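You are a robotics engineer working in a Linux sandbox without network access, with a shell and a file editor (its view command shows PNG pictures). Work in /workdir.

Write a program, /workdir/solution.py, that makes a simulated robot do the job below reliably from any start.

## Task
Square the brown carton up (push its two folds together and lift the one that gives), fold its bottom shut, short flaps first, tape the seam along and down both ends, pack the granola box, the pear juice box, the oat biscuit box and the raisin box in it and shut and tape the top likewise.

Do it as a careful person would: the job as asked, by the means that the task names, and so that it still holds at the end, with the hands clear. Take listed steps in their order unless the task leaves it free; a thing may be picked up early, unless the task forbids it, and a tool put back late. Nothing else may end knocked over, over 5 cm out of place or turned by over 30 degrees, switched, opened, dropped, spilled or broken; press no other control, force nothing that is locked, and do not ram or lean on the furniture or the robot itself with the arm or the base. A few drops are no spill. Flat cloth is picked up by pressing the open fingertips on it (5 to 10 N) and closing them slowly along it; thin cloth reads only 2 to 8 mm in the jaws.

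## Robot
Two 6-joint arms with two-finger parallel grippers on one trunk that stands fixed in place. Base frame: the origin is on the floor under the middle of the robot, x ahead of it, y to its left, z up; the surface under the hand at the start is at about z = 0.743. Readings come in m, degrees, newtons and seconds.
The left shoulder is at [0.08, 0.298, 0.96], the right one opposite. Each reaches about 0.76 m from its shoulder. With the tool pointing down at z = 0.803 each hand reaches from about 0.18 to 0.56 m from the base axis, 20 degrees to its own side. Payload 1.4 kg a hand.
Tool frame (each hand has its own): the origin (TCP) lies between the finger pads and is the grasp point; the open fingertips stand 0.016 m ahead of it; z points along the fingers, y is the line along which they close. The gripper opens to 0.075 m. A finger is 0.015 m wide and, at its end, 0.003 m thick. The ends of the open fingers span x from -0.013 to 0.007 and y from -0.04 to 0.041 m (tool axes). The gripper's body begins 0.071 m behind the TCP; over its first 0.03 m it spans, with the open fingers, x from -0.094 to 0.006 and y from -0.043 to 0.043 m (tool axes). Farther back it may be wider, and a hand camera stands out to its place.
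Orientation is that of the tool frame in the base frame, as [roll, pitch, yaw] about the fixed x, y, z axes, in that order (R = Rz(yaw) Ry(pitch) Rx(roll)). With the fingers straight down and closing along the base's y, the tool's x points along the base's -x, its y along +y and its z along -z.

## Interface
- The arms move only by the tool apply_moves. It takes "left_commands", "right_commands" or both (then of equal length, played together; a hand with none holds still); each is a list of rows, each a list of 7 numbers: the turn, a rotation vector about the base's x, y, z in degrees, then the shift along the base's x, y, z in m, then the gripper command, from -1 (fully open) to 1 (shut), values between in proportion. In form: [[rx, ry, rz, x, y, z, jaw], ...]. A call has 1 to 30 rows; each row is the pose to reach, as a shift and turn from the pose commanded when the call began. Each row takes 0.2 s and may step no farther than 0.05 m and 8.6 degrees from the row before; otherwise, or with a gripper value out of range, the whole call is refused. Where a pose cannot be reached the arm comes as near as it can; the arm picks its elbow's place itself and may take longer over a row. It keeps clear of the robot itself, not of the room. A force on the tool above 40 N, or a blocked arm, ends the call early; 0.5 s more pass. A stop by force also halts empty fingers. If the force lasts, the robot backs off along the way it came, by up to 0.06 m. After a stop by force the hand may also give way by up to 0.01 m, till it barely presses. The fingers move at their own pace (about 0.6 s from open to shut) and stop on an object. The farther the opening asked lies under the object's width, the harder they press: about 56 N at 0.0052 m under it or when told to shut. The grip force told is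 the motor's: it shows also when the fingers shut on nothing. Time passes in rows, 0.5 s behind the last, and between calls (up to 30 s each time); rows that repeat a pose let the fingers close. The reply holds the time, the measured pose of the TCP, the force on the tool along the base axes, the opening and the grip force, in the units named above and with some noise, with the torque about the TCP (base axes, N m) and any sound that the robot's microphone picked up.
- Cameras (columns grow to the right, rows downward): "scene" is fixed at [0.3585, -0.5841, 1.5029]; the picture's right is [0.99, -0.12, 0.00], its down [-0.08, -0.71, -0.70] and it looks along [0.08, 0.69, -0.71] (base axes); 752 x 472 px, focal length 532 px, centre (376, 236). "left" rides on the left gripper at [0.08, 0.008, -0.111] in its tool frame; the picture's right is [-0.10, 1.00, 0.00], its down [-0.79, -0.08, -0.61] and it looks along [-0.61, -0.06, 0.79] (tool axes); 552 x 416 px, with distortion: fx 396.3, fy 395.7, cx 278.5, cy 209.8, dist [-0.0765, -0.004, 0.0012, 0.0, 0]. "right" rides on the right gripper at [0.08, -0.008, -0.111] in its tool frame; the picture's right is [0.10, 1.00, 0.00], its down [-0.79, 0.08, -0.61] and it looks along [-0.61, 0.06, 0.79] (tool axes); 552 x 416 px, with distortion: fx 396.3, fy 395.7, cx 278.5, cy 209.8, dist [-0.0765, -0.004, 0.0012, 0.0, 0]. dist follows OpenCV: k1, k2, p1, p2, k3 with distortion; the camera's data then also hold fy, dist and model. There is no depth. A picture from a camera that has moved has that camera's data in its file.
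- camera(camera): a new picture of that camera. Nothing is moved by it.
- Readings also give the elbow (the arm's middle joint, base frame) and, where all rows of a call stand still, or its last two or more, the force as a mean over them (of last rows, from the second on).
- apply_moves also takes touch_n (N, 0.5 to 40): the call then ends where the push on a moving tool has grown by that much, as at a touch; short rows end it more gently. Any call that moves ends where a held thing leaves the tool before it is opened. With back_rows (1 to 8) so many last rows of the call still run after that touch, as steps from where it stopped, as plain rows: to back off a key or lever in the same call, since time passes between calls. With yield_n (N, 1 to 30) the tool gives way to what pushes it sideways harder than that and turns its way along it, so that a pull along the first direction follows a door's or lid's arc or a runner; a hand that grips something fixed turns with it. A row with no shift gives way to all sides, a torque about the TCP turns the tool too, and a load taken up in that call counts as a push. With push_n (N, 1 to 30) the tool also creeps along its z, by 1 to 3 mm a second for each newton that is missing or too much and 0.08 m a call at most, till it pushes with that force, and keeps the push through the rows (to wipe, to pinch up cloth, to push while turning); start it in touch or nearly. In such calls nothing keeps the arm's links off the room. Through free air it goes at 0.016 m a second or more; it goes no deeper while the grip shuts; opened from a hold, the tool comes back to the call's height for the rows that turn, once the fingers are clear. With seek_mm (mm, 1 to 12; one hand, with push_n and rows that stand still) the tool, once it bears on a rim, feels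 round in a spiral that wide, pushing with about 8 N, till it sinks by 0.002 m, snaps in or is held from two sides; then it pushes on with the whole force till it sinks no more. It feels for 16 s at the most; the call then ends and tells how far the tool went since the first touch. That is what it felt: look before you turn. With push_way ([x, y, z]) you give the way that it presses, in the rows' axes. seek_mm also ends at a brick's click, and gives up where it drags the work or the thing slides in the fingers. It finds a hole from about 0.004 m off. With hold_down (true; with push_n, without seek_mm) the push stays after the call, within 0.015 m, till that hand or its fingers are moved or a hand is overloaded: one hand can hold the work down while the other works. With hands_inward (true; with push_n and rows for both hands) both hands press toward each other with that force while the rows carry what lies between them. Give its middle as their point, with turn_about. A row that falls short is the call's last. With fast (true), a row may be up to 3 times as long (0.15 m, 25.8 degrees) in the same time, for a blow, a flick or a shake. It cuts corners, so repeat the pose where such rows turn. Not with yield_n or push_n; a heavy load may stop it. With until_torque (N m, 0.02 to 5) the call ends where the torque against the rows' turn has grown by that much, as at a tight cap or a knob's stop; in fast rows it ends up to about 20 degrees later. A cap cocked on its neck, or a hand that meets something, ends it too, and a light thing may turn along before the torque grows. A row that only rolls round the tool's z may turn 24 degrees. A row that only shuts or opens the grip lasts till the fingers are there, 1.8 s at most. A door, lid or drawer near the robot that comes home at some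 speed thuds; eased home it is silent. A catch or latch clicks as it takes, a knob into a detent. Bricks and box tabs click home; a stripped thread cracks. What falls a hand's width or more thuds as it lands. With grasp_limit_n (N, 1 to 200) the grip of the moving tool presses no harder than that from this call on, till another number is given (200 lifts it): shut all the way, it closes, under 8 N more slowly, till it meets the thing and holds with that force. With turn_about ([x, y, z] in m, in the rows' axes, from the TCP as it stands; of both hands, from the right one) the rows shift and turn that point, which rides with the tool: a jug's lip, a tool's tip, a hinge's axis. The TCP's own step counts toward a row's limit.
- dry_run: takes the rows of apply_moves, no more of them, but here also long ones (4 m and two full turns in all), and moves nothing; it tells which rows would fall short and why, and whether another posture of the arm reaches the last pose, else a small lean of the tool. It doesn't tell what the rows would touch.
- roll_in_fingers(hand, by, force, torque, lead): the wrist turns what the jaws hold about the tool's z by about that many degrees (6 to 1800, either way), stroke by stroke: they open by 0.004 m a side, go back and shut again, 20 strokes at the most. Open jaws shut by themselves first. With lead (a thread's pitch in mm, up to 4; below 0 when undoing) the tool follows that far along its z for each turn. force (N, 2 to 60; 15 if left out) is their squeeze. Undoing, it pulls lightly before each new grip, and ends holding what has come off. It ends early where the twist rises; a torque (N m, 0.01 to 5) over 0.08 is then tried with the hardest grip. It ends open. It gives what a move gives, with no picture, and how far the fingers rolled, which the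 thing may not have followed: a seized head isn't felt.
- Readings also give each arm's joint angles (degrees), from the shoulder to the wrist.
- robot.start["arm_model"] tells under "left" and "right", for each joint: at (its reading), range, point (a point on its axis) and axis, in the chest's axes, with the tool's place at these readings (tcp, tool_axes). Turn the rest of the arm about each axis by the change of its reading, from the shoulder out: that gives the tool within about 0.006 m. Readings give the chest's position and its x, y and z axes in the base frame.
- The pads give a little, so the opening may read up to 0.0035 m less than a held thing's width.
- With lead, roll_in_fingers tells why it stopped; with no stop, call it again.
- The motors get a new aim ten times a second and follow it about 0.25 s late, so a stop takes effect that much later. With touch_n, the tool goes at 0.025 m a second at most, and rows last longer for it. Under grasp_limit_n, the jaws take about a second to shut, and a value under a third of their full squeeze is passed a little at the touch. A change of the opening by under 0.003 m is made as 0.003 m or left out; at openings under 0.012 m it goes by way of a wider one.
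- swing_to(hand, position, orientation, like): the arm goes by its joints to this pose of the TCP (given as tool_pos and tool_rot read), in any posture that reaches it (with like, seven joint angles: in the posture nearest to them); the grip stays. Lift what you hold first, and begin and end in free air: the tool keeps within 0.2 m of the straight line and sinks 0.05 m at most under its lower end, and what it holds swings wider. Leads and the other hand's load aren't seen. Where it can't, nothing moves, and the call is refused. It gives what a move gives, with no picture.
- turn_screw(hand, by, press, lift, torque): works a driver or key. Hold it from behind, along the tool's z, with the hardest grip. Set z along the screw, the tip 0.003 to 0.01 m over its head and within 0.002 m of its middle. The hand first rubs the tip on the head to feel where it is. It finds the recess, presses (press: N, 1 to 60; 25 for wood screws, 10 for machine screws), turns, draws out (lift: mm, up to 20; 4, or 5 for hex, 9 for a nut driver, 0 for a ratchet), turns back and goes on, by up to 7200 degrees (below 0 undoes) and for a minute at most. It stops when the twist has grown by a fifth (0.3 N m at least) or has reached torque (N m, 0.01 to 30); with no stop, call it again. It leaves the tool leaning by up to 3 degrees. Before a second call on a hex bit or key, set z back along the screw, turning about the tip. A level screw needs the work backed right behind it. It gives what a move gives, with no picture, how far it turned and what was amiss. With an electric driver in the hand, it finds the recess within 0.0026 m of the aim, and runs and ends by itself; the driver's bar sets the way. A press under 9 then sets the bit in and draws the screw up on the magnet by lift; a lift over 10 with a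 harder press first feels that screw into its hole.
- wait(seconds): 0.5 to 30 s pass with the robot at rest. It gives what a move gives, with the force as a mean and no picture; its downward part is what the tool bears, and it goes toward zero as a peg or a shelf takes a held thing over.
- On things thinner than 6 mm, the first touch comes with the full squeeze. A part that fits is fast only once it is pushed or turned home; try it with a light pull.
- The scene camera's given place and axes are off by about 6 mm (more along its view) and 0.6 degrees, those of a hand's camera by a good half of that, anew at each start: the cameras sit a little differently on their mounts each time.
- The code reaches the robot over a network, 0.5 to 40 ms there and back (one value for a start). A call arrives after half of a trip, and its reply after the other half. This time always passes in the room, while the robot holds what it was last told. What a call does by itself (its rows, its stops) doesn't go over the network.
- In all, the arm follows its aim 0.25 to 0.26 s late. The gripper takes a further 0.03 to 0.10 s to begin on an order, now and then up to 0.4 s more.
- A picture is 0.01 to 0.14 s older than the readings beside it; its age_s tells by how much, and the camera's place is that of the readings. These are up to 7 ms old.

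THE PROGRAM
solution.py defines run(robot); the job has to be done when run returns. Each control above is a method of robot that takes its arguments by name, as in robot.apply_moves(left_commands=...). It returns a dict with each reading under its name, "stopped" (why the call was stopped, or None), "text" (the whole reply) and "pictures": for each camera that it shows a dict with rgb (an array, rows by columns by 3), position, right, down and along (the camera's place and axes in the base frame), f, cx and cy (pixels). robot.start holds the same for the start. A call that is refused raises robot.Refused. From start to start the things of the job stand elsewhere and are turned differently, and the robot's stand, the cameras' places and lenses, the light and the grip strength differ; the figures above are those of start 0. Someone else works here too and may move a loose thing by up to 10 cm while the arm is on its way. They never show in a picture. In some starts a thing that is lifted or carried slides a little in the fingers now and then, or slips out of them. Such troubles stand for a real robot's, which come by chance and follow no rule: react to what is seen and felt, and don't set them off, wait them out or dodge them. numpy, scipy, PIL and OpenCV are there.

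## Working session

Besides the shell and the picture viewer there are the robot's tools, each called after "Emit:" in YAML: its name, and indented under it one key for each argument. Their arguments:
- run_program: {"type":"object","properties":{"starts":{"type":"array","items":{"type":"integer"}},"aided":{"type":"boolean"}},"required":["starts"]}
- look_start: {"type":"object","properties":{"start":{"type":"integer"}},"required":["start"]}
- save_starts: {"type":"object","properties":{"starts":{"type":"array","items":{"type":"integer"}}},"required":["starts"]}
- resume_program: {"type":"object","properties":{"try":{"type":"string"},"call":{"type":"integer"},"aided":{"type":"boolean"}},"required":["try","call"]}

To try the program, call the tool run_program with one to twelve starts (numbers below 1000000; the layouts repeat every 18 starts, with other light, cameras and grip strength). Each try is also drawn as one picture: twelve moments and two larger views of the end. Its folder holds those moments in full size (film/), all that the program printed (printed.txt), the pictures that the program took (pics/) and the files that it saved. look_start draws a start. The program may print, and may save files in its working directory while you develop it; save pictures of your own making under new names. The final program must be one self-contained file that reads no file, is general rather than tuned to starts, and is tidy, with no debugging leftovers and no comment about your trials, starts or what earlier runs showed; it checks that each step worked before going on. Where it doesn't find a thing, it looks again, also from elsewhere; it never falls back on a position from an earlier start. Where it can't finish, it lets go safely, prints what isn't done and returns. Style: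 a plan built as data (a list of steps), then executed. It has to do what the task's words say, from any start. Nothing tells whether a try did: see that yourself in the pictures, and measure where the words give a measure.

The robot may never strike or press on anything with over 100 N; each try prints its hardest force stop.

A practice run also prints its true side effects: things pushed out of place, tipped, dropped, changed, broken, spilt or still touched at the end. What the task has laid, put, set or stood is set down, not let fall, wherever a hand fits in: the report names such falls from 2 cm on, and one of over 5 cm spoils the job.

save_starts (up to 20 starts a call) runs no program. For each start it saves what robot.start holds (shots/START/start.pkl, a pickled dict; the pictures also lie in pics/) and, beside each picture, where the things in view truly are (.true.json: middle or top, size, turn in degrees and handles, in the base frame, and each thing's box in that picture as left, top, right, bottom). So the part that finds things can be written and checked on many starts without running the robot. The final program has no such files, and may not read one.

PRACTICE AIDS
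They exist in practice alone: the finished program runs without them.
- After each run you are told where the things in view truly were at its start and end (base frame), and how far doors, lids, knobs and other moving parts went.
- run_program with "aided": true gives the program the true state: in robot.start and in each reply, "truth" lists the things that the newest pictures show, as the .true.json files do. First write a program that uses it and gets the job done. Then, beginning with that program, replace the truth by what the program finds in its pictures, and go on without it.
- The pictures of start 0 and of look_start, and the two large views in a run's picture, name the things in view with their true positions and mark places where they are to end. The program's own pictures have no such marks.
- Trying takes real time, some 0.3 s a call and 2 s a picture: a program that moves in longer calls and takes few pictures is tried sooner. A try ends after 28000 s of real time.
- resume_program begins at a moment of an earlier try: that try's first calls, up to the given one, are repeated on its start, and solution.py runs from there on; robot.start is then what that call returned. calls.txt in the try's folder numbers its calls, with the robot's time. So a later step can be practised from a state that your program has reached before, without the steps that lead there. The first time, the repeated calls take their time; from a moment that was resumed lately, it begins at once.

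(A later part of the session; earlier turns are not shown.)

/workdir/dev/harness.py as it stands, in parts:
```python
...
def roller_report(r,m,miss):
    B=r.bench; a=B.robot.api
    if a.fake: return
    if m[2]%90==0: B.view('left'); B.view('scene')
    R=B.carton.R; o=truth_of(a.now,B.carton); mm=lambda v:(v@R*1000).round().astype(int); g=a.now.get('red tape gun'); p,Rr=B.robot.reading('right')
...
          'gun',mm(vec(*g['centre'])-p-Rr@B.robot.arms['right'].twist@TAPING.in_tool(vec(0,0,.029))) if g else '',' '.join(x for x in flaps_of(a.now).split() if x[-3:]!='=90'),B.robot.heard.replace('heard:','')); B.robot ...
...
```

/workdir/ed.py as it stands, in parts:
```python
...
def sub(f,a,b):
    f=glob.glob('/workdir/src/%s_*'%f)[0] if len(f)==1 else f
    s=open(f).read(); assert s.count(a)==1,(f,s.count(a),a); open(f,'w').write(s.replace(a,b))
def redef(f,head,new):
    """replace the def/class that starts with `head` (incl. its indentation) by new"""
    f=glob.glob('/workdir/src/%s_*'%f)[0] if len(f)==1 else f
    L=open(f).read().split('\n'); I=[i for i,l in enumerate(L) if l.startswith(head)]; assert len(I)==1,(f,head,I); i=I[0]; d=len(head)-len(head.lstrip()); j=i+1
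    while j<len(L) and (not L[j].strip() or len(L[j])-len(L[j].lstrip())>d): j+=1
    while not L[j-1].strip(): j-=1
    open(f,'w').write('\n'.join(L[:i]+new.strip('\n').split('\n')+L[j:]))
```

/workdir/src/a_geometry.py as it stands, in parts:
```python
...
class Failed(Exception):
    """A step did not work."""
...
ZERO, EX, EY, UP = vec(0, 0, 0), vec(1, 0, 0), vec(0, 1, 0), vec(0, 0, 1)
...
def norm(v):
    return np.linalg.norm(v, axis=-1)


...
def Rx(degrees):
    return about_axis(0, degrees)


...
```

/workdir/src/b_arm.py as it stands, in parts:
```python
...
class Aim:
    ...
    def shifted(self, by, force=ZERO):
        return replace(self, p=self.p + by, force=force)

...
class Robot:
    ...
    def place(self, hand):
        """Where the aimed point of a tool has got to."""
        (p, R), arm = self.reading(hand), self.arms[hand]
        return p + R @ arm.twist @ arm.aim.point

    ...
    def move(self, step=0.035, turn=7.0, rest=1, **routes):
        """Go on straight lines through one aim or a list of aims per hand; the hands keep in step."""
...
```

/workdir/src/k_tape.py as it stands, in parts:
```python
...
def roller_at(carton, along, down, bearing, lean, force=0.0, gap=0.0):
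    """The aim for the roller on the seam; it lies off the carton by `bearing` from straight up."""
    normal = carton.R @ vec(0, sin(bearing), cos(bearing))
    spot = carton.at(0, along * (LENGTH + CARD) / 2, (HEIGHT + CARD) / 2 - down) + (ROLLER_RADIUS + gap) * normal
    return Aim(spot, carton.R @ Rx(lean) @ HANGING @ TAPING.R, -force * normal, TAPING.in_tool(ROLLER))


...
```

```bash
cd /workdir && cat src/i_fold.py src/j_handle.py src/k_tape.py dev/h1.py; cat mk.py ed.py out.sh show.sh
```

```text
# ---------------------------------------------------------------- folding the flaps

def astride(carton, angle, roll, force=0.0, gap=0.003):
    """Both open hands astride the near long flap, the inner finger of each on a short flap."""
    stage = {}
    for hand, side in SIDE.items():
        spot, normal = carton.on_flap(hand, angle, 0.066 - 0.017 * np.clip(angle / 100, 0, 1), -0.033)
        stage[hand] = Aim(spot + gap * normal, Rz(carton.yaw) @ slant(-68 * side, 27, -roll * side),
                          -force * normal, vec(-0.003, side * (FULL_OPENING / 2 + 0.002), 0.014))
    return stage


def fold_short_flaps(bench):
    """Fold both short flaps in; then roll the hands, so that the near long flap comes over and keeps them down."""
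    robot, carton = bench.robot, bench.carton
    start = min(0, carton.flaps['left'], carton.flaps['right'])
    robot.travel(bench.obstacles(), FULL_OPENING, **astride(carton, start, 20, gap=0.045))
    robot.move(step=0.015, rest=0, **astride(carton, start, 20, gap=0.012))
    robot.follow([astride(carton, angle, 20 + max(0, angle) / 7, 4 if angle < 20 else 5) for angle in np.linspace(start, 108, 7)],
                 step=0.01)
    peek(bench, 'scene')
    robot.follow([astride(carton, angle, roll, 7) for angle, roll in ((108, 50), (110, 70), (114, 85))], step=0.01, turn=5)
    peek(bench, 'scene', 'left', 'right')
    robot.grip(left=0.04, right=0.04)
    robot.wait(2.5)
    peek(bench, 'scene', 'left', 'right')
    robot.grip(left=FULL_OPENING, right=FULL_OPENING)
    held = astride(carton, 95, 85)
    robot.follow([held, each(held, lambda aim: aim.shifted(-0.1 * aim.R[:, 2]))], step=0.012)
    bench.carton = carton.folded(left=86.0, right=86.0, near=28.0)
    bench.look((0.015, 5, 2, 10), flaps=WALLS)


def on_long_flap(carton, name, tool, angle, radius=0.074, force=0.0, gap=0.0):
    spot, normal = carton.on_flap(name, angle, radius)
    return replace(tool, p=spot + (0.002 + gap) * normal, force=-force * normal)


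def long_flap_tools(bench, carton):
    """The room to spare and each hand's posture: shut left fingertips on the far side, open right ones on the near.

    The upper right finger pushes the near flap down, and the lower one ends up in front of the near wall.
    """
    swivel, dip, roll = combinations(range(-75, 76, 15), range(15, 66, 10), range(-90, 91, 30))
    aside, steep = combinations(range(-20, 21, 10), (52, 58, 64))
    choices = {'left': (Aim(ZERO, slant(carton.yaw + 180 + swivel, dip, roll)), np.abs(swivel) + np.abs(dip - 35)),
               'right': (Aim(ZERO, slant(carton.yaw + aside, steep, 90), point=TIP + 0.039 * EY), np.abs(aside) + np.abs(steep - 58))}
    tools, least, other = {}, 1.0, None
    for hand, name in (('right', 'near'), ('left', 'far')):
        candidates, awkward = choices[hand]
        tests = [(on_long_flap(carton, name, candidates, angle, radius),
                  bench.surroundings() + carton.folded(near=angle, far=angle).blocks(), other)
                 for angle, radius in ((0, 0.0 if hand == 'left' else 0.074), (0, 0.074), (50, 0.074), (90, 0.06))]
        spare = bench.robot.comfort(hand, tests, FULL_OPENING * (hand == 'right'))
        best = np.argmax(np.minimum(spare, 1.5 * ENOUGH) - awkward / 30000)
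        tools[hand], least, other = candidates[best], min(least, spare[best]), bench.robot.arms[hand].joints(tests[-1][0][best])[0]
    return least, tools


def fold_against(bench, hand, name, tool, brace):
    """Fold a long flap, pushing harder where it sticks, while the other hand takes up the push at the aim `brace`."""
    robot, carton, other = bench.robot, bench.carton, OTHER[hand]
    crease, outward = carton.on_flap(name, 0, 0)
    angle, radius, force, slid = carton.flaps[name], 0.074, 4.5, ZERO
    for _ in range(15):
        aim = on_long_flap(carton, name, tool, angle + 10 + angle / 12, radius, force)
        robot.move(step=0.008, **{hand: aim.shifted(slid, aim.force), other: replace(brace, force=brace.force - aim.force * LEVEL)})
        slid = ((robot.place(other) - brace.p) @ outward) * outward
        tip = robot.place(hand) - crease - slid
        gained = angle_of(tip[2], -tip @ outward) - angle
        angle, force = angle + gained, np.clip(force + (8 - gained) / 4, 4, 11)
        radius = np.clip(radius + 0.7 * (0.072 - math.hypot(tip[2], tip @ outward)), 0.062, 0.082)
        peek(bench, 'scene', 'left'); tips(bench, angle, force, radius * 1000)
        if angle > 58:
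            bench.carton = replace(carton, place=carton.place + slid).folded(**{name: 50.0})
            return bench.carton
    raise Failed(f'the {name} flap does not fold')


def fold_long_flaps(bench):
    """Fold the near long flap, which keeps the short ones out of the way of the far one; then crease both."""
    robot, carton = bench.robot, bench.carton
    spare, tools = long_flap_tools(bench, carton)
    print(spare)

    def near(*where, **how):
        return on_long_flap(bench.carton, 'near', tools['right'], *where, **how)

    def far(*where, **how):
        return on_long_flap(bench.carton, 'far', tools['left'], *where, **how)

    robot.grip(left=0.0, right=FULL_OPENING)
    robot.travel(bench.obstacles(), left=far(0, 0, gap=0.03), right=near(carton.flaps['near'], gap=0.03))
    robot.move(step=0.012, left=far(0, 0, gap=0.01), right=near(carton.flaps['near'], gap=0.012))
    robot.settle(*SIDE)
    fold_against(bench, 'right', 'near', tools['right'], far(0, 0))
    robot.move(step=0.008, rest=0, right=near(90, 0.056, 10), left=far(0, 0, gap=0.006))
    robot.move(step=0.015, right=near(90, 0.064, 10), left=[far(0, 0.02, gap=0.015), far(carton.flaps['far'], gap=0.012)])
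    robot.settle('left')
    peek(bench, 'scene', 'left'); tips(bench)
    fold_against(bench, 'left', 'far', tools['left'], robot.aim('right'))
    robot.move(step=0.008, rest=15, left=far(90, 0.066, 9), right=near(90, 0.06, 9))
    peek(bench, 'scene', 'left', 'right'); tips(bench)
    robot.relax(*SIDE)
    robot.follow([{'left': far(angle, 0.068), 'right': near(angle, 0.058)} for angle in range(90, 10, -15)])
    bench.carton = bench.carton.folded(left=88.0, right=88.0)
    bench.look((0.015, 5, 2, 8), flaps=LONG_FLAPS)


# ---------------------------------------------------------------- picking things up and putting them down

@dataclass
class Grasp:
    """The tool's pose in the frame of the thing that it holds."""
    p: np.ndarray
    R: np.ndarray

    def on(self, place, yaw):
        return Aim(place + turned(Rz(yaw), self.p), Rz(yaw) @ self.R, point=ZERO)

    def in_tool(self, point):
        return (point - self.p) @ self.R


def jaws_for(name):
    """How wide the jaws read on a thing, how far they open for it and how hard they may press."""
    if name == GUN:
        return HANDLE_SIZE[1], 0.06, 200
    return SIZE[name][1] - 0.003, FULL_OPENING, 12


def load_of(name, grasp):
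    """A held thing's weight, its centre of mass and the balls that cover it, in the tool frame."""
    if name == GUN:
        balls = [(ROLL, 0.06, 0.015), (ROLLER + vec(-0.016, 0.01, 0), 0.034, 0.04),
                 (HANDLE - 0.04 * EX, 0.025, 0.02), (HANDLE + 0.01 * EX, 0.025, 0.02)]
        weight, middle = 3.5, vec(0.02, 0, ROLL[2])
    else:
        length, width, height = SIZE[name]
        balls = [(vec(x * (length - height), y * (width - height), height) / 2, height / 2 + 0.002, 0.025)
                 for x in (-1, 0, 1) for y in (-1, 1)]
        weight, middle = 0.8, height / 2 * UP
    return weight, grasp.in_tool(middle), [(*grasp.in_tool(centre), radius, leeway) for centre, radius, leeway in balls]


def pick_up(bench, hand, name, grasp):
    """Look at a thing closely, take it with a grasp and lift it off the table."""
    robot, thing = bench.robot, bench.things[name]
    width, opening, squeeze = jaws_for(name)
    aim = grasp.on(thing.place, thing.yaw)
    robot.travel(bench.obstacles(), opening, **{hand: hover_over(bench, hand, aim)})
    seen = bench.find(name, hand)
    if norm(seen.place - thing.place) > 0.03 or abs(seen.yaw - thing.yaw) > 15:
        raise Failed(f'the {name} has been moved')
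    aim = grasp.on(seen.place, seen.yaw)
    robot.move(**{hand: aim.shifted(0.045 * UP - 0.01 * aim.R[:, 2])})
    robot.settle(hand)
    robot.move(step=0.012, **{hand: aim})
    robot.grip(squeeze, **{hand: 0.0})
    if abs(robot.opening(hand) - width) > 0.005:
        raise Failed(f'the {name} does not sit in the jaws')
    robot.arms[hand].carry(*load_of(name, grasp))
    robot.move(step=0.02, **{hand: aim.shifted(0.055 * UP - 0.01 * aim.R[:, 2])})


def hover_over(bench, hand, aim):
    """A pose near a grasp from which the hand's camera sees what is to be grasped."""
    rise, back, lean = combinations((0.07, 0.1, 0.13), (0, 0.03, 0.06, 0.09), range(-30, 31, 10))
    aims = Aim(aim.p + rise[:, None] * UP + back[:, None] * unit(aim.R[:, 0] * LEVEL), aim.R @ Ry(lean), point=ZERO)
    sight = unit(aim.p - aims.p - aims.R @ CAMERA)
    off_centre = norm(sight - aims.R @ vec(-0.5, 0, 0.866))
    spare = bench.robot.comfort(hand, [(aims, bench.obstacles())], FULL_OPENING)
    return aims[np.argmax(np.minimum(spare, ENOUGH) - 0.03 * off_centre - 0.1 * np.abs(rise - 0.1))]


def put_down(bench, hand, grasp, goal):
    """Set the held thing down as `goal` and let it go."""
    robot, aim = bench.robot, grasp.on(goal.place, goal.yaw)
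    above = aim.shifted(0.055 * UP - 0.01 * aim.R[:, 2])
    robot.travel(bench.obstacles(goal.name), pace=0.7, **{hand: above})
    robot.settle(hand)
    robot.move(step=0.008, rest=2, **{hand: aim.shifted(-0.002 * UP)})
    robot.arms[hand].carry()
    bench.things[goal.name] = goal
    robot.grip(**{hand: jaws_for(goal.name)[1]})
    robot.move(**{hand: above})


# ---------------------------------------------------------------- taping

FETCHING = Grasp(vec(-0.08, HANDLE[1], 0.025), Ry(170))             # easy on the gun as it is found
TAPING = Grasp(vec(-0.06, HANDLE[1], 0.025), Ry(170) @ Rz(180))     # the only one with which the roller gets round
HANGING = np.array([[0, 0, -1], [0, -1, 0], [-1, 0, 0]])            # the gun's axes over a seam that runs along y
TAPE_DOWN = 0.065                                                   # how far the roller goes down each end


def roller_at(carton, along, down, bearing, lean, force=0.0, gap=0.0):
    """The aim for the roller on the seam; it lies off the carton by `bearing` from straight up."""
    normal = carton.R @ vec(0, sin(bearing), cos(bearing))
    spot = carton.at(0, along * (LENGTH + CARD) / 2, (HEIGHT + CARD) / 2 - down) + (ROLLER_RADIUS + gap) * normal
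    return Aim(spot, carton.R @ Rx(lean) @ HANGING @ TAPING.R, -force * normal, TAPING.in_tool(ROLLER))


# The roller's way as (along, down, bearing, lean, force). It eases off at the edges, where it would shoot ahead.
UP_THE_END = [(-1, TAPE_DOWN, -90, 40, 5.5), (-1, 0.035, -90, 40, 5.5), (-1, 0.006, -90, 40, 5.5),
              (-1, -0.001, -90, 38, 2.5), (-0.98, -0.008, -90, 35, 0.7)]
FIRST_HALF = [(-1, 0, 0, 30, 4), (-0.92, 0, 0, 22, 7), (-0.7, 0, 0, 8, 7), (-0.4, 0, 0, 0, 7), (-0.1, 0, 0, 0, 7)]
SECOND_HALF = [(0.2, 0, 0, 0, 7), (0.5, 0, 0, -5, 7), (0.75, 0, 0, -18, 7), (0.96, 0, 0, -32, 7),
               (1.07, 0.003, 0, -42, 4), (1.14, 0.011, 0, -49, 2)]
DOWN_THE_END = [(1.03, 0.005, 90, -52, 0.1), (1, 0.007, 90, -52, 5.5), (1, 0.035, 90, -52, 5.5), (1, TAPE_DOWN, 90, -52, 5.5)]


class Roller:
    """Runs the roller along the carton: it gives way across the surface and keeps to its line along it."""

    def __init__(self, bench):
        self.bench, self.felt, self.trim = bench, ZERO, ZERO

    def run(self, marks):
        robot = self.bench.robot
        for mark in marks:
            aim = roller_at(self.bench.carton, *mark)
            robot.move(step=0.007, turn=5, right=aim.shifted(self.felt + self.trim, aim.force))
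            normal, miss = unit(aim.force), robot.place('right') - aim.p - self.felt
            if norm(aim.force) > 5:
                self.felt = self.felt + 0.6 * np.clip(miss @ normal, -0.01, 0.01) * normal
            self.trim = self.trim - 0.6 * miss
            self.trim = np.clip(self.trim - (self.trim @ normal) * normal, -0.025, 0.025)
            roller_report(self, mark, miss)


def fetch_gun(bench):
    """Lay the gun where the right hand can take it for taping."""
    pick_up(bench, 'right', GUN, FETCHING)
    put_down(bench, 'right', FETCHING, bench.stations['gun'])


def tape_seam(bench):
    robot, carton = bench.robot, bench.carton
    pick_up(bench, 'right', GUN, TAPING)
    robot.travel(bench.obstacles(GUN), pace=0.8, right=roller_at(carton, *UP_THE_END[0][:4], gap=0.04))
    robot.settle('right')
    mark(bench, 'gun')
    hold_and_tape(bench)


def hold_and_tape(bench):
    robot, carton = bench.robot, bench.carton
    both = Aim(carton.at(0, 0.085, HEIGHT / 2 + CARD), slant(carton.yaw - 90, 55))
    robot.travel(bench.obstacles(GUN), FULL_OPENING, left=both.shifted(0.08 * UP))
    robot.move(step=0.01, left=[both.shifted(0.025 * UP, -10 * UP), both.shifted(ZERO, -18 * UP)])
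    bench.carton = carton = carton.folded(**dict.fromkeys(WALLS, 90.0))
    peek(bench, 'left', 'scene')
    roller = Roller(bench)
    roller.run(UP_THE_END + FIRST_HALF)
    edge = Aim(carton.at(0.07, 0.05, HEIGHT / 2 + CARD), slant(carton.yaw - 150, 25, -70))
    robot.move(left=both.shifted(0.04 * UP))
    robot.travel(bench.obstacles(GUN), 0.0, left=edge.shifted(0.035 * UP))
    robot.move(step=0.01, left=[edge.shifted(0.004 * UP), edge.shifted(ZERO, -15 * UP)])
    roller.run(SECOND_HALF + DOWN_THE_END)
    robot.move(step=0.012, right=roller_at(carton, *DOWN_THE_END[-1][:4], gap=0.035))
    robot.move(left=edge.shifted(0.04 * UP))
    robot.travel(bench.obstacles(GUN), FULL_OPENING, left=bench.lookout('left', carton.centre, 45))
    put_down(bench, 'right', TAPING, bench.things[GUN])
    bench.look()
def canon(B):
    B.survey(); print(errs_of(B)); report(B); print({h:to_rotvec(a.twist).round(1) for h,a in B.robot.arms.items()}); stations(B)
def stations(B):
    at=lambda x,y,yaw=0: Carton(vec(x,y,B.z),yaw)
    B.stations=dict(squaring=at(.45,-.2),folding=at(.42,-.06),taping=at(.45,-.15,45),gun=Thing(GUN,vec(.42,-.45,B.z),55))
def main(B,done):
    stations(B)
    if done=='gun': hold_and_tape(B); done='tape'; mark(B,done)
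    steps(B,done,[('survey',canon),('square',square_up),('stand',stand_up),('shorts',fold_short_flaps),('turn',lambda B:shift_carton(B,B.stations['taping'])),('longs',fold_long_flaps),('fetch',fetch_gun),('tape',tape_seam)])
import sys,pickle,glob,json,zlib,os,numpy as np
# [UNTIL=mark] mk.py exp START | mk.py exp runNo[_startN] markName  -> solution.py (experiment) + offline reach check; prints the call to resume from
s=''.join(open(f).read() for f in sorted(glob.glob('src/[a-y]_*.py')))+open('dev/harness.py').read()+''.join(open('dev/%s.py'%e).read() for e in sys.argv[1].split(','))
L=None
if len(sys.argv)>3:
    d=glob.glob('runs/%s*'%sys.argv[2])[0]; n=int(d.split('start')[1])
    L=[x for x in pickle.load(open(d+'/log.pkl','rb')) if x[0]==sys.argv[3]][-1]
    c=[l.split() for l in open(d+'/calls.txt') if l[0].isdigit()]
    print(d,[x[0] for x in c if abs(float(x[1])-L[1])<0.11 and x[3]!='camera'])
    s+='\nSTATE=%r\n'%((os.environ.get('AS',L[0]),zlib.compress(L[2])),)
else: n=int(sys.argv[2])
if os.environ.get('UNTIL'): s+='\nUNTIL=%r\n'%os.environ['UNTIL']
open('solution.py','w').write(s)
if os.environ.get('NOFAKE'): sys.exit()
import solution as S
exec(open('dev/fake.py').read())
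S.run(Fake(n,L))
import glob
def sub(f,a,b):
    f=glob.glob('/workdir/src/%s_*'%f)[0] if len(f)==1 else f
    s=open(f).read(); assert s.count(a)==1,(f,s.count(a),a); open(f,'w').write(s.replace(a,b))
def redef(f,head,new):
    """replace the def/class that starts with `head` (incl. its indentation) by new"""
    f=glob.glob('/workdir/src/%s_*'%f)[0] if len(f)==1 else f
    L=open(f).read().split('\n'); I=[i for i,l in enumerate(L) if l.startswith(head)]; assert len(I)==1,(f,head,I); i=I[0]; d=len(head)-len(head.lstrip()); j=i+1
    while j<len(L) and (not L[j].strip() or len(L[j])-len(L[j].lstrip())>d): j+=1
    while not L[j-1].strip(): j-=1
    open(f,'w').write('\n'.join(L[:i]+new.strip('\n').split('\n')+L[j:]))
#!/bin/bash
# out.sh : out.txt of all starts of the latest run
n=$(ls runs | tail -1 | cut -c1-3); for d in runs/${1:-$n}*; do echo "#### $d"; cut -c1-${W:-220} $d/out.txt | grep -v "${X:-^$}" | tail -${N:-80}; done
#!/bin/bash
# show.sh [cols scale] : latest run's out.txt + montage of its pictures
d=$(ls -d runs/* | tail -1); echo $d; cut -c1-${W:-260} $d/out.txt
python3 mont.py v/a.png ${1:-4} ${2:-0.65} $(ls $d/pics/*png | grep -v /000 | tail -${N:-12})
```

```bash
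cd /workdir && cat dev/harness.py dev/fake.py dev/e8.py sc.py
```

```text
# ---- experiment harness
import pickle as _pk, io as _io, contextlib as _cl, traceback as _tb, time as _time, zlib as _zl
np.set_printoptions(precision=3, suppress=True, linewidth=170)
def freeze(x):
    if isinstance(x,dict): return {k:freeze(v) for k,v in x.items() if k not in ('api','pictures') and not callable(v)}
    if isinstance(x,(list,tuple)): return type(x)(freeze(v) for v in x)
    if type(x).__name__ in ('Bench','Robot','Arm','Aim','Eyes','Thing','Carton','Block','View','Fit','Grasp'): return {'__c':type(x).__name__,**freeze({k:v for k,v in vars(x).items() if k not in ('tones','free')})}
    return x
def thaw(x):
    if isinstance(x,(list,tuple)): return type(x)(thaw(v) for v in x)
    if not isinstance(x,dict): return x
    d={k:thaw(v) for k,v in x.items() if k!='__c'}
    if '__c' not in x: return d
    o=object.__new__(globals()[x['__c']]); vars(o).update(d); return o
class Spy:
    """logs calls, keeps truth"""
    def __init__(s,api):
        s.api=api; s.Refused=api.Refused; s.start=api.start; s.T={}; s.fresh={}; s.now={}; s.log=[]; s.bot=None; s.verbose=False; s.pics=[]; s.looks=[]; s.fake=type(api).__name__=='Fake'
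        if 'left_tool_pos' not in s.start: s.start=api.wait(seconds=0.5)
        s.note(s.start); s.t=s.start['time_s']
    def note(s,r):
        s.fresh={x['name']:x for x in r.get('truth') or []}; s.T.update(s.fresh)
    def camera(s,**k):
        r=s.api.camera(**k); s.note(r); s.now.update(s.fresh); s.pics.append([k['camera'],s.t,dict(s.fresh)]); return r
    def __getattr__(s,n):
        def f(**k):
            r=getattr(s.api,n)(**k); s.t=r.get('time_s',s.t); s.now={}
            ex=[l for l in r['text'].split('\n') if not l.startswith(('left_','right_','chest','time_s','left joints','right joints','stops so far'))]
            if ex and 'rip' not in ex[0]: print('   !! %.1f'%s.t,n,ex)
            if n=='apply_moves' and s.verbose and not s.fake:
                for h in SIDE:
                    if h+'_commands' in k:
                        a=s.bot.arms[h]; R=Rotation.from_euler('xyz',r[h+'_tool_rot'],degrees=True).as_matrix(); p=vec(*r[h+'_tool_pos']); q=inverse(h,p,R)[0]; p=p+R@a.twist@a.aim.point
                        print('  t=%.1f'%s.t,h[0],p,'err',((p-a.aim.p)*1000).round(),'F',np.round(r[h+'_wrist_force']),'op',r[h+'_opening'])
            return r
        return f
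def mark(B,name):
    a=B.robot.api; a.log.append((name,a.t,_pk.dumps((freeze(B),a.T)))); print('== mark',name,a.t,'cpu %.0f'%(_time.process_time()-_T0))
def truth_of(T,c):
    """true centre (xy), yaw, skew near the believed carton c"""
    g=lambda n:T.get('brown carton'+n); P=lambda n:vec(*g(n)['centre']); o={}
    for a,b in (('',' back wall'),(' left wall',' right wall')):
        if g(a) and g(b): o['p']=(P(a)+P(b))/2
    for n in (' left wall',' right wall'):
        if g(n) and 'now' in g(n): o['wall']=g(n)['now']
    if g(' back wall') and 'wall' not in o: o['wall']=180-g(' back wall')['now']
    for n in (' front top flap',' back top flap',' front bottom flap',' back bottom flap'):
        if g(n) and 'axis' in g(n): o['yaw']=c.yaw+wrap(heading(vec(*g(n)['axis']))-90-c.yaw,180)
    if 'p' not in o and 'yaw' in o:
        for n in (' left wall',' right wall'):
            if g(n): d=direction(o['yaw']+90); o['p']=P(n)-d*np.sign((P(n)-c.centre)@d)*0.12
    return o
def flaps_of(T): return ' '.join('%s=%g'%(''.join(w[0] for w in n.split()[2:4]),round(t['now'])) for n,t in sorted(T.items()) if 'now' in t and abs(t['now'])>1.5 and 'flap' in n)
def report(B,fit=None):
    a=B.robot.api; c=B.carton; o=truth_of(a.now,c)
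    print('   %s#%d t=%.0f'%('see' if fit else 'peek',len(a.pics),a.t),*((c.place[:2],'yaw %.0f skew %.0f'%(c.yaw,c.skew),' '.join('%s%.0f'%(k[0],v) for k,v in c.flaps.items()),'sup %.2f/%d'%(fit.support,fit.evidence)) if fit else ()),
          '| err',((c.centre-o['p'])*1000).round() if 'p' in o else '?','%.0f'%(c.yaw-o['yaw']) if 'yaw' in o else '?','wall',o.get('wall'),flaps_of(a.now))
def peek(B,*cams):
    if B.robot.api.fake: return
    for c in cams or ('scene',): B.view(c)
    report(B)
_view=Bench.view
def _v(B,camera):
    v=_view(B,camera); a=B.robot.api; a.pics[-1].append(dict(op=B.robot.opening(camera) if camera in SIDE else 0,balls=v.balls,white=B.eyes.white[camera].copy(),error=B.eyes.error[camera].copy(),carton=freeze(B.carton),things=freeze(B.things))); return v
Bench.view=_v
_glance=Bench.glance
def _g(B,*a,**k):
    api=B.robot.api
    if api.fake: return [],Fit(0,np.zeros((3,6)),1,100)
    api.looks.append((len(api.pics),freeze((B.carton,a,k)))); fit=None
    try: views,fit=_glance(B,*a,**k)
    finally: report(B,fit)
    return views,fit
Bench.glance=_g
def errs_of(B):
    T=B.robot.api.T; o=[]
    for n,t in B.things.items():
        x=T.get({GUN:'red tape gun'}.get(n,n))
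        if x: o.append('%s %.0f,%.0f,%.0f'%(n[:4],*(t.place-vec(*x['centre']))[:2]*1000,wrap(t.yaw-x['yaw'],180 if 'box' in n else 360)))
    return ' | '.join(o)+''.join(' | z %.0f'%((B.z-x['foot_top_z'][0])*1000) for n,x in T.items() if 'pear' in n)
def run(api):
    global _T0; _T0=_time.process_time()
    spy=Spy(api); B=Bench(spy); f=_io.StringIO(); done=None
    if 'STATE' in globals():
        done,blob=STATE; S,T=_pk.loads(_zl.decompress(blob)); spy.T={**T,**spy.T}; old=thaw(S)
        for h in SIDE: vars(B.robot.arms[h]).update(vars(old.robot.arms[h]))
        del old.robot; vars(B).update(vars(old))
    spy.bot=B.robot
    if spy.fake: api.prepare(B)
    with _cl.redirect_stdout(f):
        try: main(B,done)
        except Exception: print(''.join([l[:170]+'\n' for l in _tb.format_exc().splitlines() if l.strip(' ~^')][-7:]))
        mark(B,'end')
    if spy.fake: print(f.getvalue()[-1500:] if 'Error' in f.getvalue() or 'Failed' in f.getvalue() else 'kinematics ok, cpu %.0f'%(_time.process_time()-_T0)); return
    open('out.txt','w').write(f.getvalue()); _pk.dump(spy.log,open('log.pkl','wb')); _pk.dump((spy.pics,spy.looks),open('pics.pkl','wb'))
def steps(B,done,L):
    names=[n for n,_ in L]
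    for n,f in L[names.index(done)+1 if done in names else 0:]:
        f(B); mark(B,n)
        if n==globals().get('UNTIL'): break

def roller_report(r,m,miss):
    B=r.bench; a=B.robot.api
    if a.fake: return
    if m[2]%90==0: B.view('left'); B.view('scene')
    R=B.carton.R; o=truth_of(a.now,B.carton); mm=lambda v:(v@R*1000).round().astype(int); g=a.now.get('red tape gun'); p,Rr=B.robot.reading('right')
    print('   roll',m,'miss',mm(miss),'felt',mm(r.felt),'trim',mm(r.trim),'moved',mm(o['p']-B.carton.centre) if 'p' in o else '','%.0f'%(o.get('yaw',np.nan)-B.carton.yaw),
          'gun',mm(vec(*g['centre'])-p-Rr@B.robot.arms['right'].twist@TAPING.in_tool(vec(0,0,.029))) if g else '',' '.join(x for x in flaps_of(a.now).split() if x[-3:]!='=90'),B.robot.heard.replace('heard:','')); B.robot.heard=''
def felt(r,h):
    a=r.arms[h]; q=inverse(h,*r.reading(h))[0]; lag=inverse(h,a.command.p,a.command.R)[0]-q
    J=np.array([lean_for(h,q,e,a.aim.point) for e in np.eye(3)]).T
    return np.linalg.lstsq(J/friction(q)[:,None],lag/friction(q),rcond=None)[0]
def tips(B,*x):
    c=B.carton; o=truth_of(B.robot.api.now,c); p0=o.get('p',c.centre); r=B.robot
    if not r.api.fake: print('      ',np.round(x,1),' | '.join('%s at %s miss %s F %s'%(h[0],(((r.place(h)-p0)@c.R-UP*HEIGHT/2)*1000).round(),((r.place(h)-r.aim(h).p)@c.R*1000).round(),(felt(r,h)@c.R).round(1)) for h in SIDE))
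class Fake:
    Refused=KeyError
    def __init__(s,n,L=None):
        s.n=n; s.L=L; s.d=pickle.load(open(f'shots/{n if n<108 else n%18}/start.pkl','rb')); s.d['text']='time_s'
        if L: s.d=dict(pickle.loads(L[2])[0]['robot']['reply'],pictures=s.d['pictures'],text='time_s')
        s.start=dict(s.d)
    def prepare(s,B):
        s.B=B
        def survey():
            th,tab,_=pickle.load(open('dev/maps.pkl','rb'))[s.n]; B.table=S.Block(**tab); B.things={k:S.Thing(k,*v) for k,v in th.items()}
            f=B.things.pop(S.FLAT); B.z=f.place[2]; B.carton=S.Carton(f.place,S.wrap(f.yaw+90)); B.gun_home=B.things[S.GUN]; B.look()
        B.survey=survey
        B.find=lambda name,*a,**k: B.things[name]
    def apply_moves(s,**k):
        for h in S.SIDE:
            if h+'_commands' in k:
                a=s.B.robot.arms[h]; p,R=S.forward(h,a.q); s.d[h+'_tool_pos']=p; s.d[h+'_tool_rot']=S.Rotation.from_matrix(R).as_euler('xyz',degrees=True)
                w=[0.0217 if n==S.GUN else S.SIZE[n][1]-0.003 for n,t in s.B.things.items() if t.blocks()[0].distance(p)<0.005]
                s.d[h+'_opening']=a.opening or (s.d[h+'_opening'] if a.weight else w[0] if w else 0.0027); n=len(k[h+'_commands'])
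        s.d['time_s']=round(s.d['time_s']+0.2*n+0.5,1)
        return dict(s.d)
    def camera(s,**k): return dict(s.d)
    wait=swing_to=camera
U=V(0,0,1)
def side(h,yaw,pit,gam=30):
    s=SIDE[h]
    return Rz(yaw+90)@Ry(pit)@Rx(s*(90-gam))@Rz(-s*90)
def both(c,yaw,pit,half,*jaw):
    X=Rz(yaw)@V(1,0,0)
    return {h:(*tip(c-SIDE[h]*X*half,side(h,yaw,pit)),*jaw) for h in SIDE}
def squeeze(b,yaw,F):
    X=Rz(yaw)@V(1,0,0)
    for h in SIDE:
        p,R=b.aim(h); b.bias[h]=push_bias(h,b.want[h],SIDE[h]*X*F,p+R@TIP)
def main(b):
    c=V(0.4145,-0.090,0.83); yaw=-102
    b.go(**both(c+U*0.10,yaw,140,0.19,-1),free=True)
    b.go(**both(c,yaw,118,0.17))
    b.go(**both(c,yaw,118,0.122),step=0.015)
    squeeze(b,yaw,6); b.go(**both(c,yaw,118,0.122),hold=3)
    b.pic('left','right','scene'); print(angles(b.last_pic))
    e=V(0.43,-0.04,0.731+0.135)
    for k in np.linspace(0,1,5)[1:]:
        squeeze(b,yaw+12*k,6)
        b.go(**both(c+(e-c)*k+U*(0.05*math.sin(k*math.pi)+0.02*k),yaw+12*k,118+90*k,0.122),turn=6,hold=0)
        b.pic('scene'); print(angles(b.last_pic))
    b.go(**both(e,-90,208,0.122),step=0.01,hold=2); b.pic('scene'); print(angles(b.last_pic))
    squeeze(b,-90,0)
    b.go(**both(e,-90,208,0.16),step=0.015); b.pic('left','right','scene'); print(angles(b.last_pic))
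import sys,glob
from PIL import Image,ImageDraw
# sc.py cam cols scale l t r b [slice] : crops of the latest run's pictures
d=sorted(glob.glob('runs/*'))[-1]; F=sorted(glob.glob(d+'/pics/*_%s.png'%sys.argv[1])); c=int(sys.argv[2]); s=float(sys.argv[3]); B=list(map(int,sys.argv[4:8]))
if len(sys.argv)>8: F=eval('F[%s]'%sys.argv[8])
w,h=int((B[2]-B[0])*s),int((B[3]-B[1])*s); M=Image.new('RGB',(w*c,h*-(-len(F)//c)))
for i,f in enumerate(F):
    im=Image.open(f).convert('RGB').crop(B).resize((w,h),Image.LANCZOS); ImageDraw.Draw(im).text((2,2),f.split('/')[-1][:3],fill='yellow'); M.paste(im,(i%c*w,i//c*h))
M.save('v/a.png')
```

```bash
cd /workdir && W=200 ./out.sh 058 | tail -42; W=200 ./out.sh 059 | tail -32; cat runs/059_start14/printed.txt | tail -5; ls runs/059_start14
```

```text
#### runs/058_start14
   find tape gun 0.81 gran -2,-4,-0 | pear -1,-3,-0 | oat  -2,-8,-2 | rais -1,-6,-3 | tape 1,-3,0 | leaf -3,-4,0 | z 2
== mark fetch 203.7 cpu 0
   find tape gun 0.8 gran -2,-4,-0 | pear -1,-3,-0 | oat  -2,-8,-2 | rais -1,-6,-3 | tape -4,1,0 | leaf -3,-4,0 | z 2
== mark gun 223.0 cpu 0
   peek#6 t=228 | err [-1. -0.  1.] -0 wall 89.9 bb=90 fb=90 ft=2 lb=90 rb=90
   roll (-1, 0.06, -90, 40) miss [-3  4  0] felt [0 3 0] trim [2 0 0] carton moved [ 1  0 -1] 0 gun [-3 -6  0] bb=90 fb=90 ft=2 lb=90 rb=90
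   roll (-1, 0.06, -90, 40) miss [-2  2 -1] felt [0 3 0] trim [3 0 1] carton moved [ 1  0 -1] 0 gun [-4 -6  0] bb=90 fb=90 ft=2 lb=90 rb=90
   !! 232.8 apply_moves ['heard: rip']
   roll (-1, 0.03, -90, 40) miss [-1  1 -4] felt [0 4 0] trim [4 0 3] carton moved [ 1  0 -1] 0 gun [-4 -6 -1] bb=90 fb=90 ft=2 lb=90 rb=90
   !! 234.7 apply_moves ['heard: rip']
   roll (-1, 0.004, -90, 40) miss [ 1  1 -5] felt [0 5 0] trim [3 0 6] carton moved [ 1  0 -1] 0 gun [-5 -7 -2] bb=90 fb=90 ft=2 lb=90 rb=90
   !! 235.9 apply_moves ['heard: rip']
   roll (-1, 0, -60, 30) miss [-8 55 12] felt [0 5 0] trim [  8  -9 -15] carton moved  nan gun  
   !! 237.4 apply_moves ['heard: rip']
   roll (-1, 0, -30, 20) miss [-8 49 -4] felt [0 5 0] trim [  7 -29 -20] carton moved  nan gun  
   roll (-0.95, 0, 0, 10) miss [-7 32 -7] felt [ 0  5 -4] trim [  1 -35   0] carton moved [ 1  0 -1] -0 gun [-5  3  1] bb=90 fb=90 ft=2 lb=90 rb=90
   roll (-0.7, 0, 0, 0) miss [-5  2  1] felt [ 0  5 -4] trim [  2 -34   0] carton moved [ 1  0 -1] -0 gun [-6  2 -1] bb=90 fb=90 ft=2 lb=90 rb=90
   roll (-0.4, 0, 0, 0) miss [  1 -30   2] felt [ 0  5 -2] trim [  2 -17   0] carton moved [ 1  0 -1] -0 gun [-6  1 -3] bb=90 fb=90 ft=2 lb=90 rb=90
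   !! 245.0 apply_moves ['heard: rip']
   roll (-0.1, 0, 0, 0) miss [  3 -24   3] felt [0 5 0] trim [ 0 -2  0] carton moved [ 1  0 -1] -0 gun [-6  0 -4] bb=90 fb=90 ft=2 lb=90 rb=90
   !! 254.6 apply_moves ['heard: rip, rip']
   roll (0.2, 0, 0, 0) miss [ 2 -8  2] felt [0 5 1] trim [-1  2  0] carton moved [ 1  1 -1] 0 gun [-7 -1 -4] bb=90 fb=90 ft=2 lb=90 rb=90
   !! 256.6 apply_moves ['heard: rip']
   roll (0.5, 0, 0, 0) miss [ 1 -4  2] felt [0 5 2] trim [-2  5  0] carton moved [ 1  1 -1] 0 gun [-7 -1 -4] bb=90 fb=90 ft=2 lb=90 rb=90
   !! 258.4 apply_moves ['heard: rip']
   roll (0.75, 0, 0, -5) miss [-1  1  2] felt [0 5 3] trim [-2  5  0] carton moved [ 1  1 -1] 0 gun [-6 -1 -5] bb=90 fb=90 ft=2 lb=90 rb=90
   !! 260.0 apply_moves ['heard: rip']
   roll (0.97, 0, 0, -20) miss [0 0 2] felt [0 5 4] trim [-2  5  0] carton moved [ 1  1 -1] 0 gun [-7 -3 -6] bb=90 fb=90 lb=90 rb=90
   roll (1, 0, 30, -35) miss [-13 -21   1] felt [0 5 4] trim [ 6 13 -8] carton moved  nan gun  
   roll (1, 0, 60, -48) miss [-20 -33   4] felt [0 5 4] trim [ 18  13 -22] carton moved  nan gun  
   roll (1, 0.002, 90, -52) miss [-12 -44  11] felt [ 0 -1  4] trim [ 25   0 -25] carton moved [ 1  1 -1] 0 gun [-2 -3 -6] bb=90 fb=90 lb=90 rb=90
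   !! 266.5 apply_moves ['heard: rip']
   roll (1, 0.03, 90, -52) miss [ -1 -63  35] felt [ 0 -7  4] trim [ 26   0 -25] carton moved [ 1  1 -1] 0 gun [-3 -1 -5] bb=90 fb=90 lb=90 rb=90
   !! 268.3 apply_moves ['heard: rip']
   roll (1, 0.06, 90, -52) miss [  5 -70  59] felt [  0 -13   4] trim [ 23   0 -25] carton moved [ 1  1 -1] 0 gun [-3 -2 -3] bb=90 fb=90 lb=90 rb=90
   !! 270.1 apply_moves ['heard: rip']
   !! 282.9 apply_moves ['heard: snap']
   see#39 t=304 [ 0.446 -0.149] yaw 42 skew 0 n101 f79 l90 r90 sup 0.61/148 | err [-1. -2.  1.] -1 wall 89.9 bb=90 fb=90 ft=2 lb=90 rb=90
== mark tape 303.8 cpu 2
== mark end 303.8 cpu 2
#### runs/059_start14
   peek#2 t=228 | err [-1. -0.  1.] -0 wall 89.9 bb=90 fb=90 ft=2 lb=90 rb=90
   roll (-1, 0.065, -90, 40, 5.5) miss [-2  4  0] felt [0 2 0] trim [1 0 0] moved [ 1  0 -1] 0 gun [-3 -5 -1] ft=2 
   roll (-1, 0.035, -90, 40, 5.5) miss [-1  2 -4] felt [0 4 0] trim [2 0 3] moved [ 1  0 -1] 0 gun [-4 -7 -1] ft=2  rip
   roll (-1, 0.006, -90, 40, 5.5) miss [-1  2 -2] felt [0 5 0] trim [2 0 4] moved [ 1  0 -1] 0 gun [-4 -7 -1] ft=2  rip
   roll (-1, -0.001, -90, 38, 2.5) miss [ 0 17  7] felt [0 5 0] trim [3 0 0] moved [ 1  0 -1] 0 gun [-3 -5  0] ft=2 
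   roll (-0.98, -0.008, -90, 35, 0.7) miss [-1  8  1] felt [0 5 0] trim [ 3  0 -1] moved [ 1  0 -1] 0 gun [-4 -4 -2] ft=2 
   roll (-1, 0, 0, 30, 4) miss [  4 -16 -16] felt [0 5 0] trim [ 1 10  0] moved [ 1  0 -1] 0 gun [-5 -4 -3] ft=2  rip
   roll (-0.92, 0, 0, 22, 7) miss [ -3 -28 -38] felt [ 0  5 -6] trim [ 3 27  0] moved [ 1  0 -1] 0 gun [-5 -2 -3] ft=2 
   roll (-0.7, 0, 0, 8, 7) miss [ -8 -52 -29] felt [  0   5 -12] trim [-1 35  0] moved [ 1  0 -1] 0 gun [-6 -4 -5] ft=2  rip
   roll (-0.4, 0, 0, 0, 7) miss [-11 -71  -6] felt [  0   5 -16] trim [-1 35  0] moved [1 9 6] 0 gun [-5 -6 -5] ft=2 
   roll (-0.1, 0, 0, 0, 7) miss [ -5 -75   5] felt [  0   5 -13] trim [-1 35  0] moved [ 0 43 27] 0 gun [-5 -5 -5] ft=2  rip
   roll (0.2, 0, 0, 0, 7) miss [-49  49 -52] felt [  0   5 -19] trim [28  6  0] moved [-10 212  -1] -17 gun [-4 -2 -7]  
   !! 258.0 apply_moves ['heard: snap']
   roll (0.5, 0, 0, -5, 7) miss [-36  19 -63] felt [  0   5 -25] trim [35  1  0] moved [ -6 221  -1] -16 gun [-5 -1 -7]   snap
   roll (0.75, 0, 0, -18, 7) miss [-26  -3 -60] felt [  0   5 -31] trim [35  1  0] moved [ 19 234  -1] -5 gun [-5 -4 -9]  
   roll (0.96, 0, 0, -32, 7) miss [-11 -29 -39] felt [  0   5 -37] trim [30  6  0] moved [ 38 248  -1] 3 gun [-3 -7 -8]  
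   roll (1.07, 0.003, 0, -42, 4) miss [  2 -34  -9] felt [  0   5 -37] trim [20 16  0] moved [ 47 255  -1] 8 gun [-2 -7 -8]  
   roll (1.14, 0.011, 0, -49, 2) miss [  1 -30  16] felt [  0   5 -37] trim [11 24  0] moved [ 47 255  -1] 8 gun [-1 -7 -8]  
   roll (1.03, 0.005, 90, -52, 0.1) miss [ -4 -21  30] felt [  0   5 -37] trim [ 13   0 -18] moved [ 47 255  -1] 8 gun [ 0 -8 -8]  
   roll (1, 0.007, 90, -52, 5.5) miss [-16 -55  12] felt [  0  -1 -37] trim [ 23   0 -25] moved [ 47 255  -1] 8 gun [ 0 -5 -7]  
   roll (1, 0.035, 90, -52, 5.5) miss [ -7 -65  27] felt [  0  -7 -37] trim [ 27   0 -25] moved [ 47 255  -1] 8 gun [ 0 -7 -5]  
   roll (1, 0.065, 90, -52, 5.5) miss [  4 -65  56] felt [  0 -13 -37] trim [ 25   0 -25] moved [ 47 255  -1] 8 gun [-3 -3 -3]  
   peek#45 t=303 | err [ 141. -300.    1.] -40 wall 89.8 bb=90 fb=90 lb=90 rb=90
  File "solution.py", line 1098, in look
    return self.glance(doubt, guesses, flaps)
  File "solution.py", line 1637, in _g
    try: views,fit=_glance(B,*a,**k)
  File "solution.py", line 1091, in glance
    raise Failed('the carton does not look as expected')
<run_path>.Failed: the carton does not look as expected
== mark end 302.9 cpu 3
calls.txt
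film
film.png
log.pkl
out.txt
pics
pics.pkl
printed.txt
solution.py
```

```bash
cd /workdir && cat > /tmp/e.py <<'E'
from ed import *
import re
f='src/k_tape.py'; s=open(f).read()
a=s.index("# The roller's way as"); b=s.index("class Roller")
s=s[:a]+'''# The roller's way as (along, down, bearing, lean, force). It eases off round the edges, where it would shoot ahead.
UP_THE_END = [(-1, TAPE_DOWN, -90, 40, 5.5), (-1, 0.035, -90, 40, 5.5), (-1, 0.007, -90, 40, 5.5), (-1, 0.003, -90, 40, 1)]
FIRST_HALF = [(-0.9, 0, 0, 37, 0.5), (-0.9, 0, 0, 37, 3), (-0.88, 0, 0, 34, 7),
              (-0.7, 0, 0, 18, 7), (-0.4, 0, 0, 0, 7), (-0.1, 0, 0, 0, 7)]
SECOND_HALF = [(0.2, 0, 0, 0, 7), (0.5, 0, 0, -10, 7), (0.75, 0, 0, -28, 7), (0.93, 0, 0, -42, 7), (0.98, 0, 0, -48, 1)]
DOWN_THE_END = [(1.02, 0.012, 90, -52, 0), (1, 0.012, 90, -52, 2.5), (1, 0.015, 90, -52, 5.5),
                (1, 0.04, 90, -52, 5.5), (1, TAPE_DOWN, 90, -52, 5.5)]


'''+s[b:]
open(f,'w').write(s)
redef('k','    def run(self, marks)','''
    def run(self, marks):
        robot, carton = self.bench.robot, self.bench.carton
        for mark in marks:
            aim = roller_at(carton, *mark)
            robot.move(step=0.007, turn=5, right=aim.shifted(self.felt + self.trim, aim.force))
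            normal, miss = carton.R @ Rx(-mark[2]) @ UP, robot.place('right') - aim.p - self.felt
            if norm(aim.force) > 5:
                self.felt = self.felt + 0.6 * (miss @ normal) * normal
            self.trim = self.trim - 0.6 * miss
            self.trim = np.clip(self.trim - (self.trim @ normal) * normal, -0.025, 0.025)
            roller_report(self, mark, miss)
            if norm(miss) > 0.025:
                raise Failed('the roller has left its line')
''')
sub('dev/harness.py',"if ex and 'rip' not in ex[0]","if ex and 'heard: rip' not in ex[0]")
E
python3 /tmp/e.py; python3 mk.py h1 058_start14 gun
```

```text
runs/058_start14 ['151']
kinematics ok, cpu 1
```

Emit:
resume_program:
  try: "058_start14"
  call: 151
  aided: true

```text
start 14: the program ran to its end; ended at 268 s after 64 calls; force stops 0; side effects: bp carton back bottom is still touched; bp gun is still touched; picture: runs/060_start14/film.png
truly, at the start (base frame, m): brown carton middle [0.406, -0.132, 0.732], turned -104.0 degrees; granola box middle [0.365, 0.134, 0.749], turned 25.0 degrees; brown carton inside top [0.362, -0.121, 0.819], turned -104.0 degrees; pear juice box middle [0.308, 0.313, 0.749], turned 147.0 degrees; oat biscuit box middle [0.606, 0.206, 0.746], turned 83.0 degrees; raisin box middle [0.521, 0.278, 0.743], turned 93.0 degrees; brown carton left bottom flap middle [0.327, -0.076, 0.739], turned to 0.0 degrees (shut 90.0, open 0.0); brown carton front bottom flap middle [0.315, -0.109, 0.732], turned to 0.0 degrees (shut 90.0, open 0.0); brown carton left wall middle [0.414, -0.098, 0.739], turned to 2.0 degrees (shut 90.0, open 0.0); brown carton back bottom flap middle [0.272, -0.274, 0.742], turned to 0.0 degrees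 (shut 90.0, open 0.0); brown carton right bottom flap middle [0.267, -0.309, 0.735], turned to -0.0 degrees (shut 90.0, open 0.0); brown carton back wall middle [0.363, -0.297, 0.742], turned to 178.0 degrees (shut 90.0, open 0.0); brown carton left top flap middle [0.502, -0.121, 0.739], turned to 0.0 degrees (shut 90.0, open 0.0); brown carton front top flap middle [0.497, -0.156, 0.732], turned to 0.0 degrees (shut 90.0, open 0.0); brown carton right wall middle [0.355, -0.331, 0.735], turned to 2.0 degrees (shut 90.0, open 0.0); brown carton back top flap middle [0.454, -0.32, 0.742], turned to 0.0 degrees (shut 90.0, open 0.0)
truly, at the end (base frame, m): brown carton middle [0.383, -0.207, 0.867], turned -47.0 degrees; granola box middle [0.365, 0.134, 0.749], turned 25.0 degrees; brown carton inside top [0.447, -0.147, 0.912], turned -47.0 degrees; pear juice box middle [0.308, 0.313, 0.749], turned 147.0 degrees; oat biscuit box middle [0.606, 0.206, 0.746], turned 83.0 degrees; raisin box middle [0.521, 0.278, 0.743], turned 93.0 degrees; brown carton back bottom flap middle [0.479, -0.118, 0.918], turned to 90.3 degrees (shut 90.0, open 0.0); red tape gun middle [0.289, 0.015, 1.03], turned -46.0 degrees; brown carton left bottom flap middle [0.393, -0.09, 0.914], turned to 90.0 degrees (shut 90.0, open 0.0); brown carton back wall middle [0.511, -0.088, 0.867], turned to 90.1 degrees (shut 90.0, open 0.0); brown carton left wall middle [0.364, -0.058, 0.867], turned to 89.9 degrees (shut 90.0, open 0.0); brown carton front bottom flap middle [0.415, -0.177, 0.918], turned to 90.2 degrees (shut 90.0, open 0.0); brown carton right bottom flap middle [0.5, -0.205, 0.914], turned to 90.0 degrees (shut 90.0, open 0.0); brown carton back top flap middle [0.51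, -0.088, 0.773], turned to 0.2 degrees (shut 90.0, open 0.0); brown carton left top flap middle [0.364, -0.058, 0.777], turned to 0.0 degrees (shut 90.0, open 0.0); brown carton right wall middle [0.53, -0.237, 0.867], turned to 89.9 degrees (shut 90.0, open 0.0)
truly, parts that move: brown carton left bottom flap turns from 90 (shut) to 0 (open) degrees: 0 at the start, 0 to 90 on the way, 90 at the end; brown carton front bottom flap turns from 90 (shut) to 0 (open) degrees: 0 at the start, 0 to 90.3 on the way, 90.2 at the end; brown carton left wall turns from 90 (shut) to 0 (open) degrees: 2 at the start, 2 to 89.9 on the way, 89.9 at the end; brown carton back bottom flap turns from 90 (shut) to 0 (open) degrees: 0 at the start, 0 to 90.3 on the way, 90.3 at the end; brown carton right bottom flap turns from 90 (shut) to 0 (open) degrees: -0 at the start, -0 to 90 on the way, 90 at the end; brown carton back wall turns from 90 (shut) to 0 (open) degrees: 178 at the start, 90.1 to 178 on the way, 90.1 at the end; brown carton left top flap turns from 90 (shut) to 0 (open) degrees: 0 at the start, 0 to 0 on the way, 0 at the end; brown carton front top flap turns from 90 (shut) to 0 (open) degrees: 0 at the start, 0 to 2.5 on the way, 2.5 at the end
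```

```bash
cd /workdir && W=200 ./out.sh
```

```text
#### runs/060_start14
   peek#2 t=228 | err [-1.  0.  1.] -0 wall 89.9 bb=90 fb=90 ft=2 lb=90 rb=90
   roll (-1, 0.065, -90, 40, 5.5) miss [-2  4 -1] felt [0 2 0] trim [1 0 1] moved [ 0  0 -1] 0 gun [-4 -6  0] ft=2 
   roll (-1, 0.035, -90, 40, 5.5) miss [-1  2 -6] felt [0 3 0] trim [2 0 4] moved [ 0  0 -1] 0 gun [-4 -7 -1] ft=2  rip
   roll (-1, 0.007, -90, 40, 5.5) miss [ 0  1 -2] felt [0 4 0] trim [2 0 5] moved [ 0  0 -1] 0 gun [-4 -7 -2] ft=2  rip
   roll (-1, 0.003, -90, 40, 1) miss [1 4 5] felt [0 4 0] trim [2 0 2] moved [ 0  0 -1] 0 gun [-4 -4 -1] ft=2 
   roll (-0.9, 0, 0, 37, 0.5) miss [ 0 -7 -4] felt [0 4 0] trim [2 4 0] moved [ 0  0 -1] 0 gun [-4 -3 -2] ft=2  rip
   roll (-0.9, 0, 0, 37, 3) miss [ 1 -7 -4] felt [0 4 0] trim [1 9 0] moved [ 0  0 -1] 0 gun [-4 -4 -1] ft=2 
   roll (-0.88, 0, 0, 34, 7) miss [  2 -12  -6] felt [ 0  4 -4] trim [ 0 16  0] moved [ 0  0 -1] 0 gun [-5 -2  1] ft=2 
   roll (-0.7, 0, 0, 18, 7) miss [5 9 0] felt [ 0  4 -4] trim [-3 10  0] moved [ 0  0 -1] 0 gun [-6  0 -1] ft=2  rip
   roll (-0.4, 0, 0, 0, 7) miss [2 6 4] felt [ 0  4 -1] trim [-4  7  0] moved [ 0  0 -1] 0 gun [-7  1 -3] ft=2  rip
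   roll (-0.1, 0, 0, 0, 7) miss [-2 -1  2] felt [0 4 0] trim [-3  7  0] moved [ 0  0 -1] 0 gun [-6  0 -4] ft=2  rip
   roll (0.2, 0, 0, 0, 7) miss [-2  0  2] felt [0 4 1] trim [-2  7  0] moved [ 0  1 -1] 0 gun [-7 -1 -4] ft=2  rip
   roll (0.5, 0, 0, -10, 7) miss [1 2 3] felt [0 4 3] trim [-2  6  0] moved [ 0  1 -1] 0 gun [-6 -2 -5] ft=2  rip
   roll (0.75, 0, 0, -28, 7) miss [-2  7  1] felt [0 4 4] trim [-1  2  0] moved [ 0  1 -1] 0 gun [-6 -3 -7]   rip
   roll (0.93, 0, 0, -42, 7) miss [-4 -2 -2] felt [0 4 3] trim [1 3 0] moved [ 0  1 -1] 0 gun [-6 -4 -6]   rip
   roll (0.98, 0, 0, -48, 1) miss [2 1 1] felt [0 4 3] trim [0 2 0] moved [ 0  1 -1] 0 gun [-5 -2 -8]  
   roll (1.02, 0.012, 90, -52, 0) miss [4 3 4] felt [0 4 3] trim [-2  0 -2] moved [ 0  1 -1] 0 gun [-4 -2 -9]  
   roll (1, 0.012, 90, -52, 2.5) miss [4 2 4] felt [0 4 3] trim [-4  0 -5] moved [ 0  1 -1] 0 gun [-4  1 -8]   rip
   roll (1, 0.015, 90, -52, 5.5) miss [3 1 6] felt [0 5 3] trim [-6  0 -8] moved [ 0  1 -1] 0 gun [-4  1 -7]  
   roll (1, 0.04, 90, -52, 5.5) miss [10  0 29] felt [0 5 3] trim [-12   0 -25] moved [ 0  1 -1] 0 gun [-6  1 -6]  
  File "solution.py", line 1691, in main
    if done=='gun': hold_and_tape(B); done='tape'; mark(B,done)
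  File "solution.py", line 1562, in hold_and_tape
    roller.run(SECOND_HALF + DOWN_THE_END)
  File "solution.py", line 1531, in run
    raise Failed('the roller has left its line')
<run_path>.Failed: the roller has left its line
== mark end 267.5 cpu 1
```

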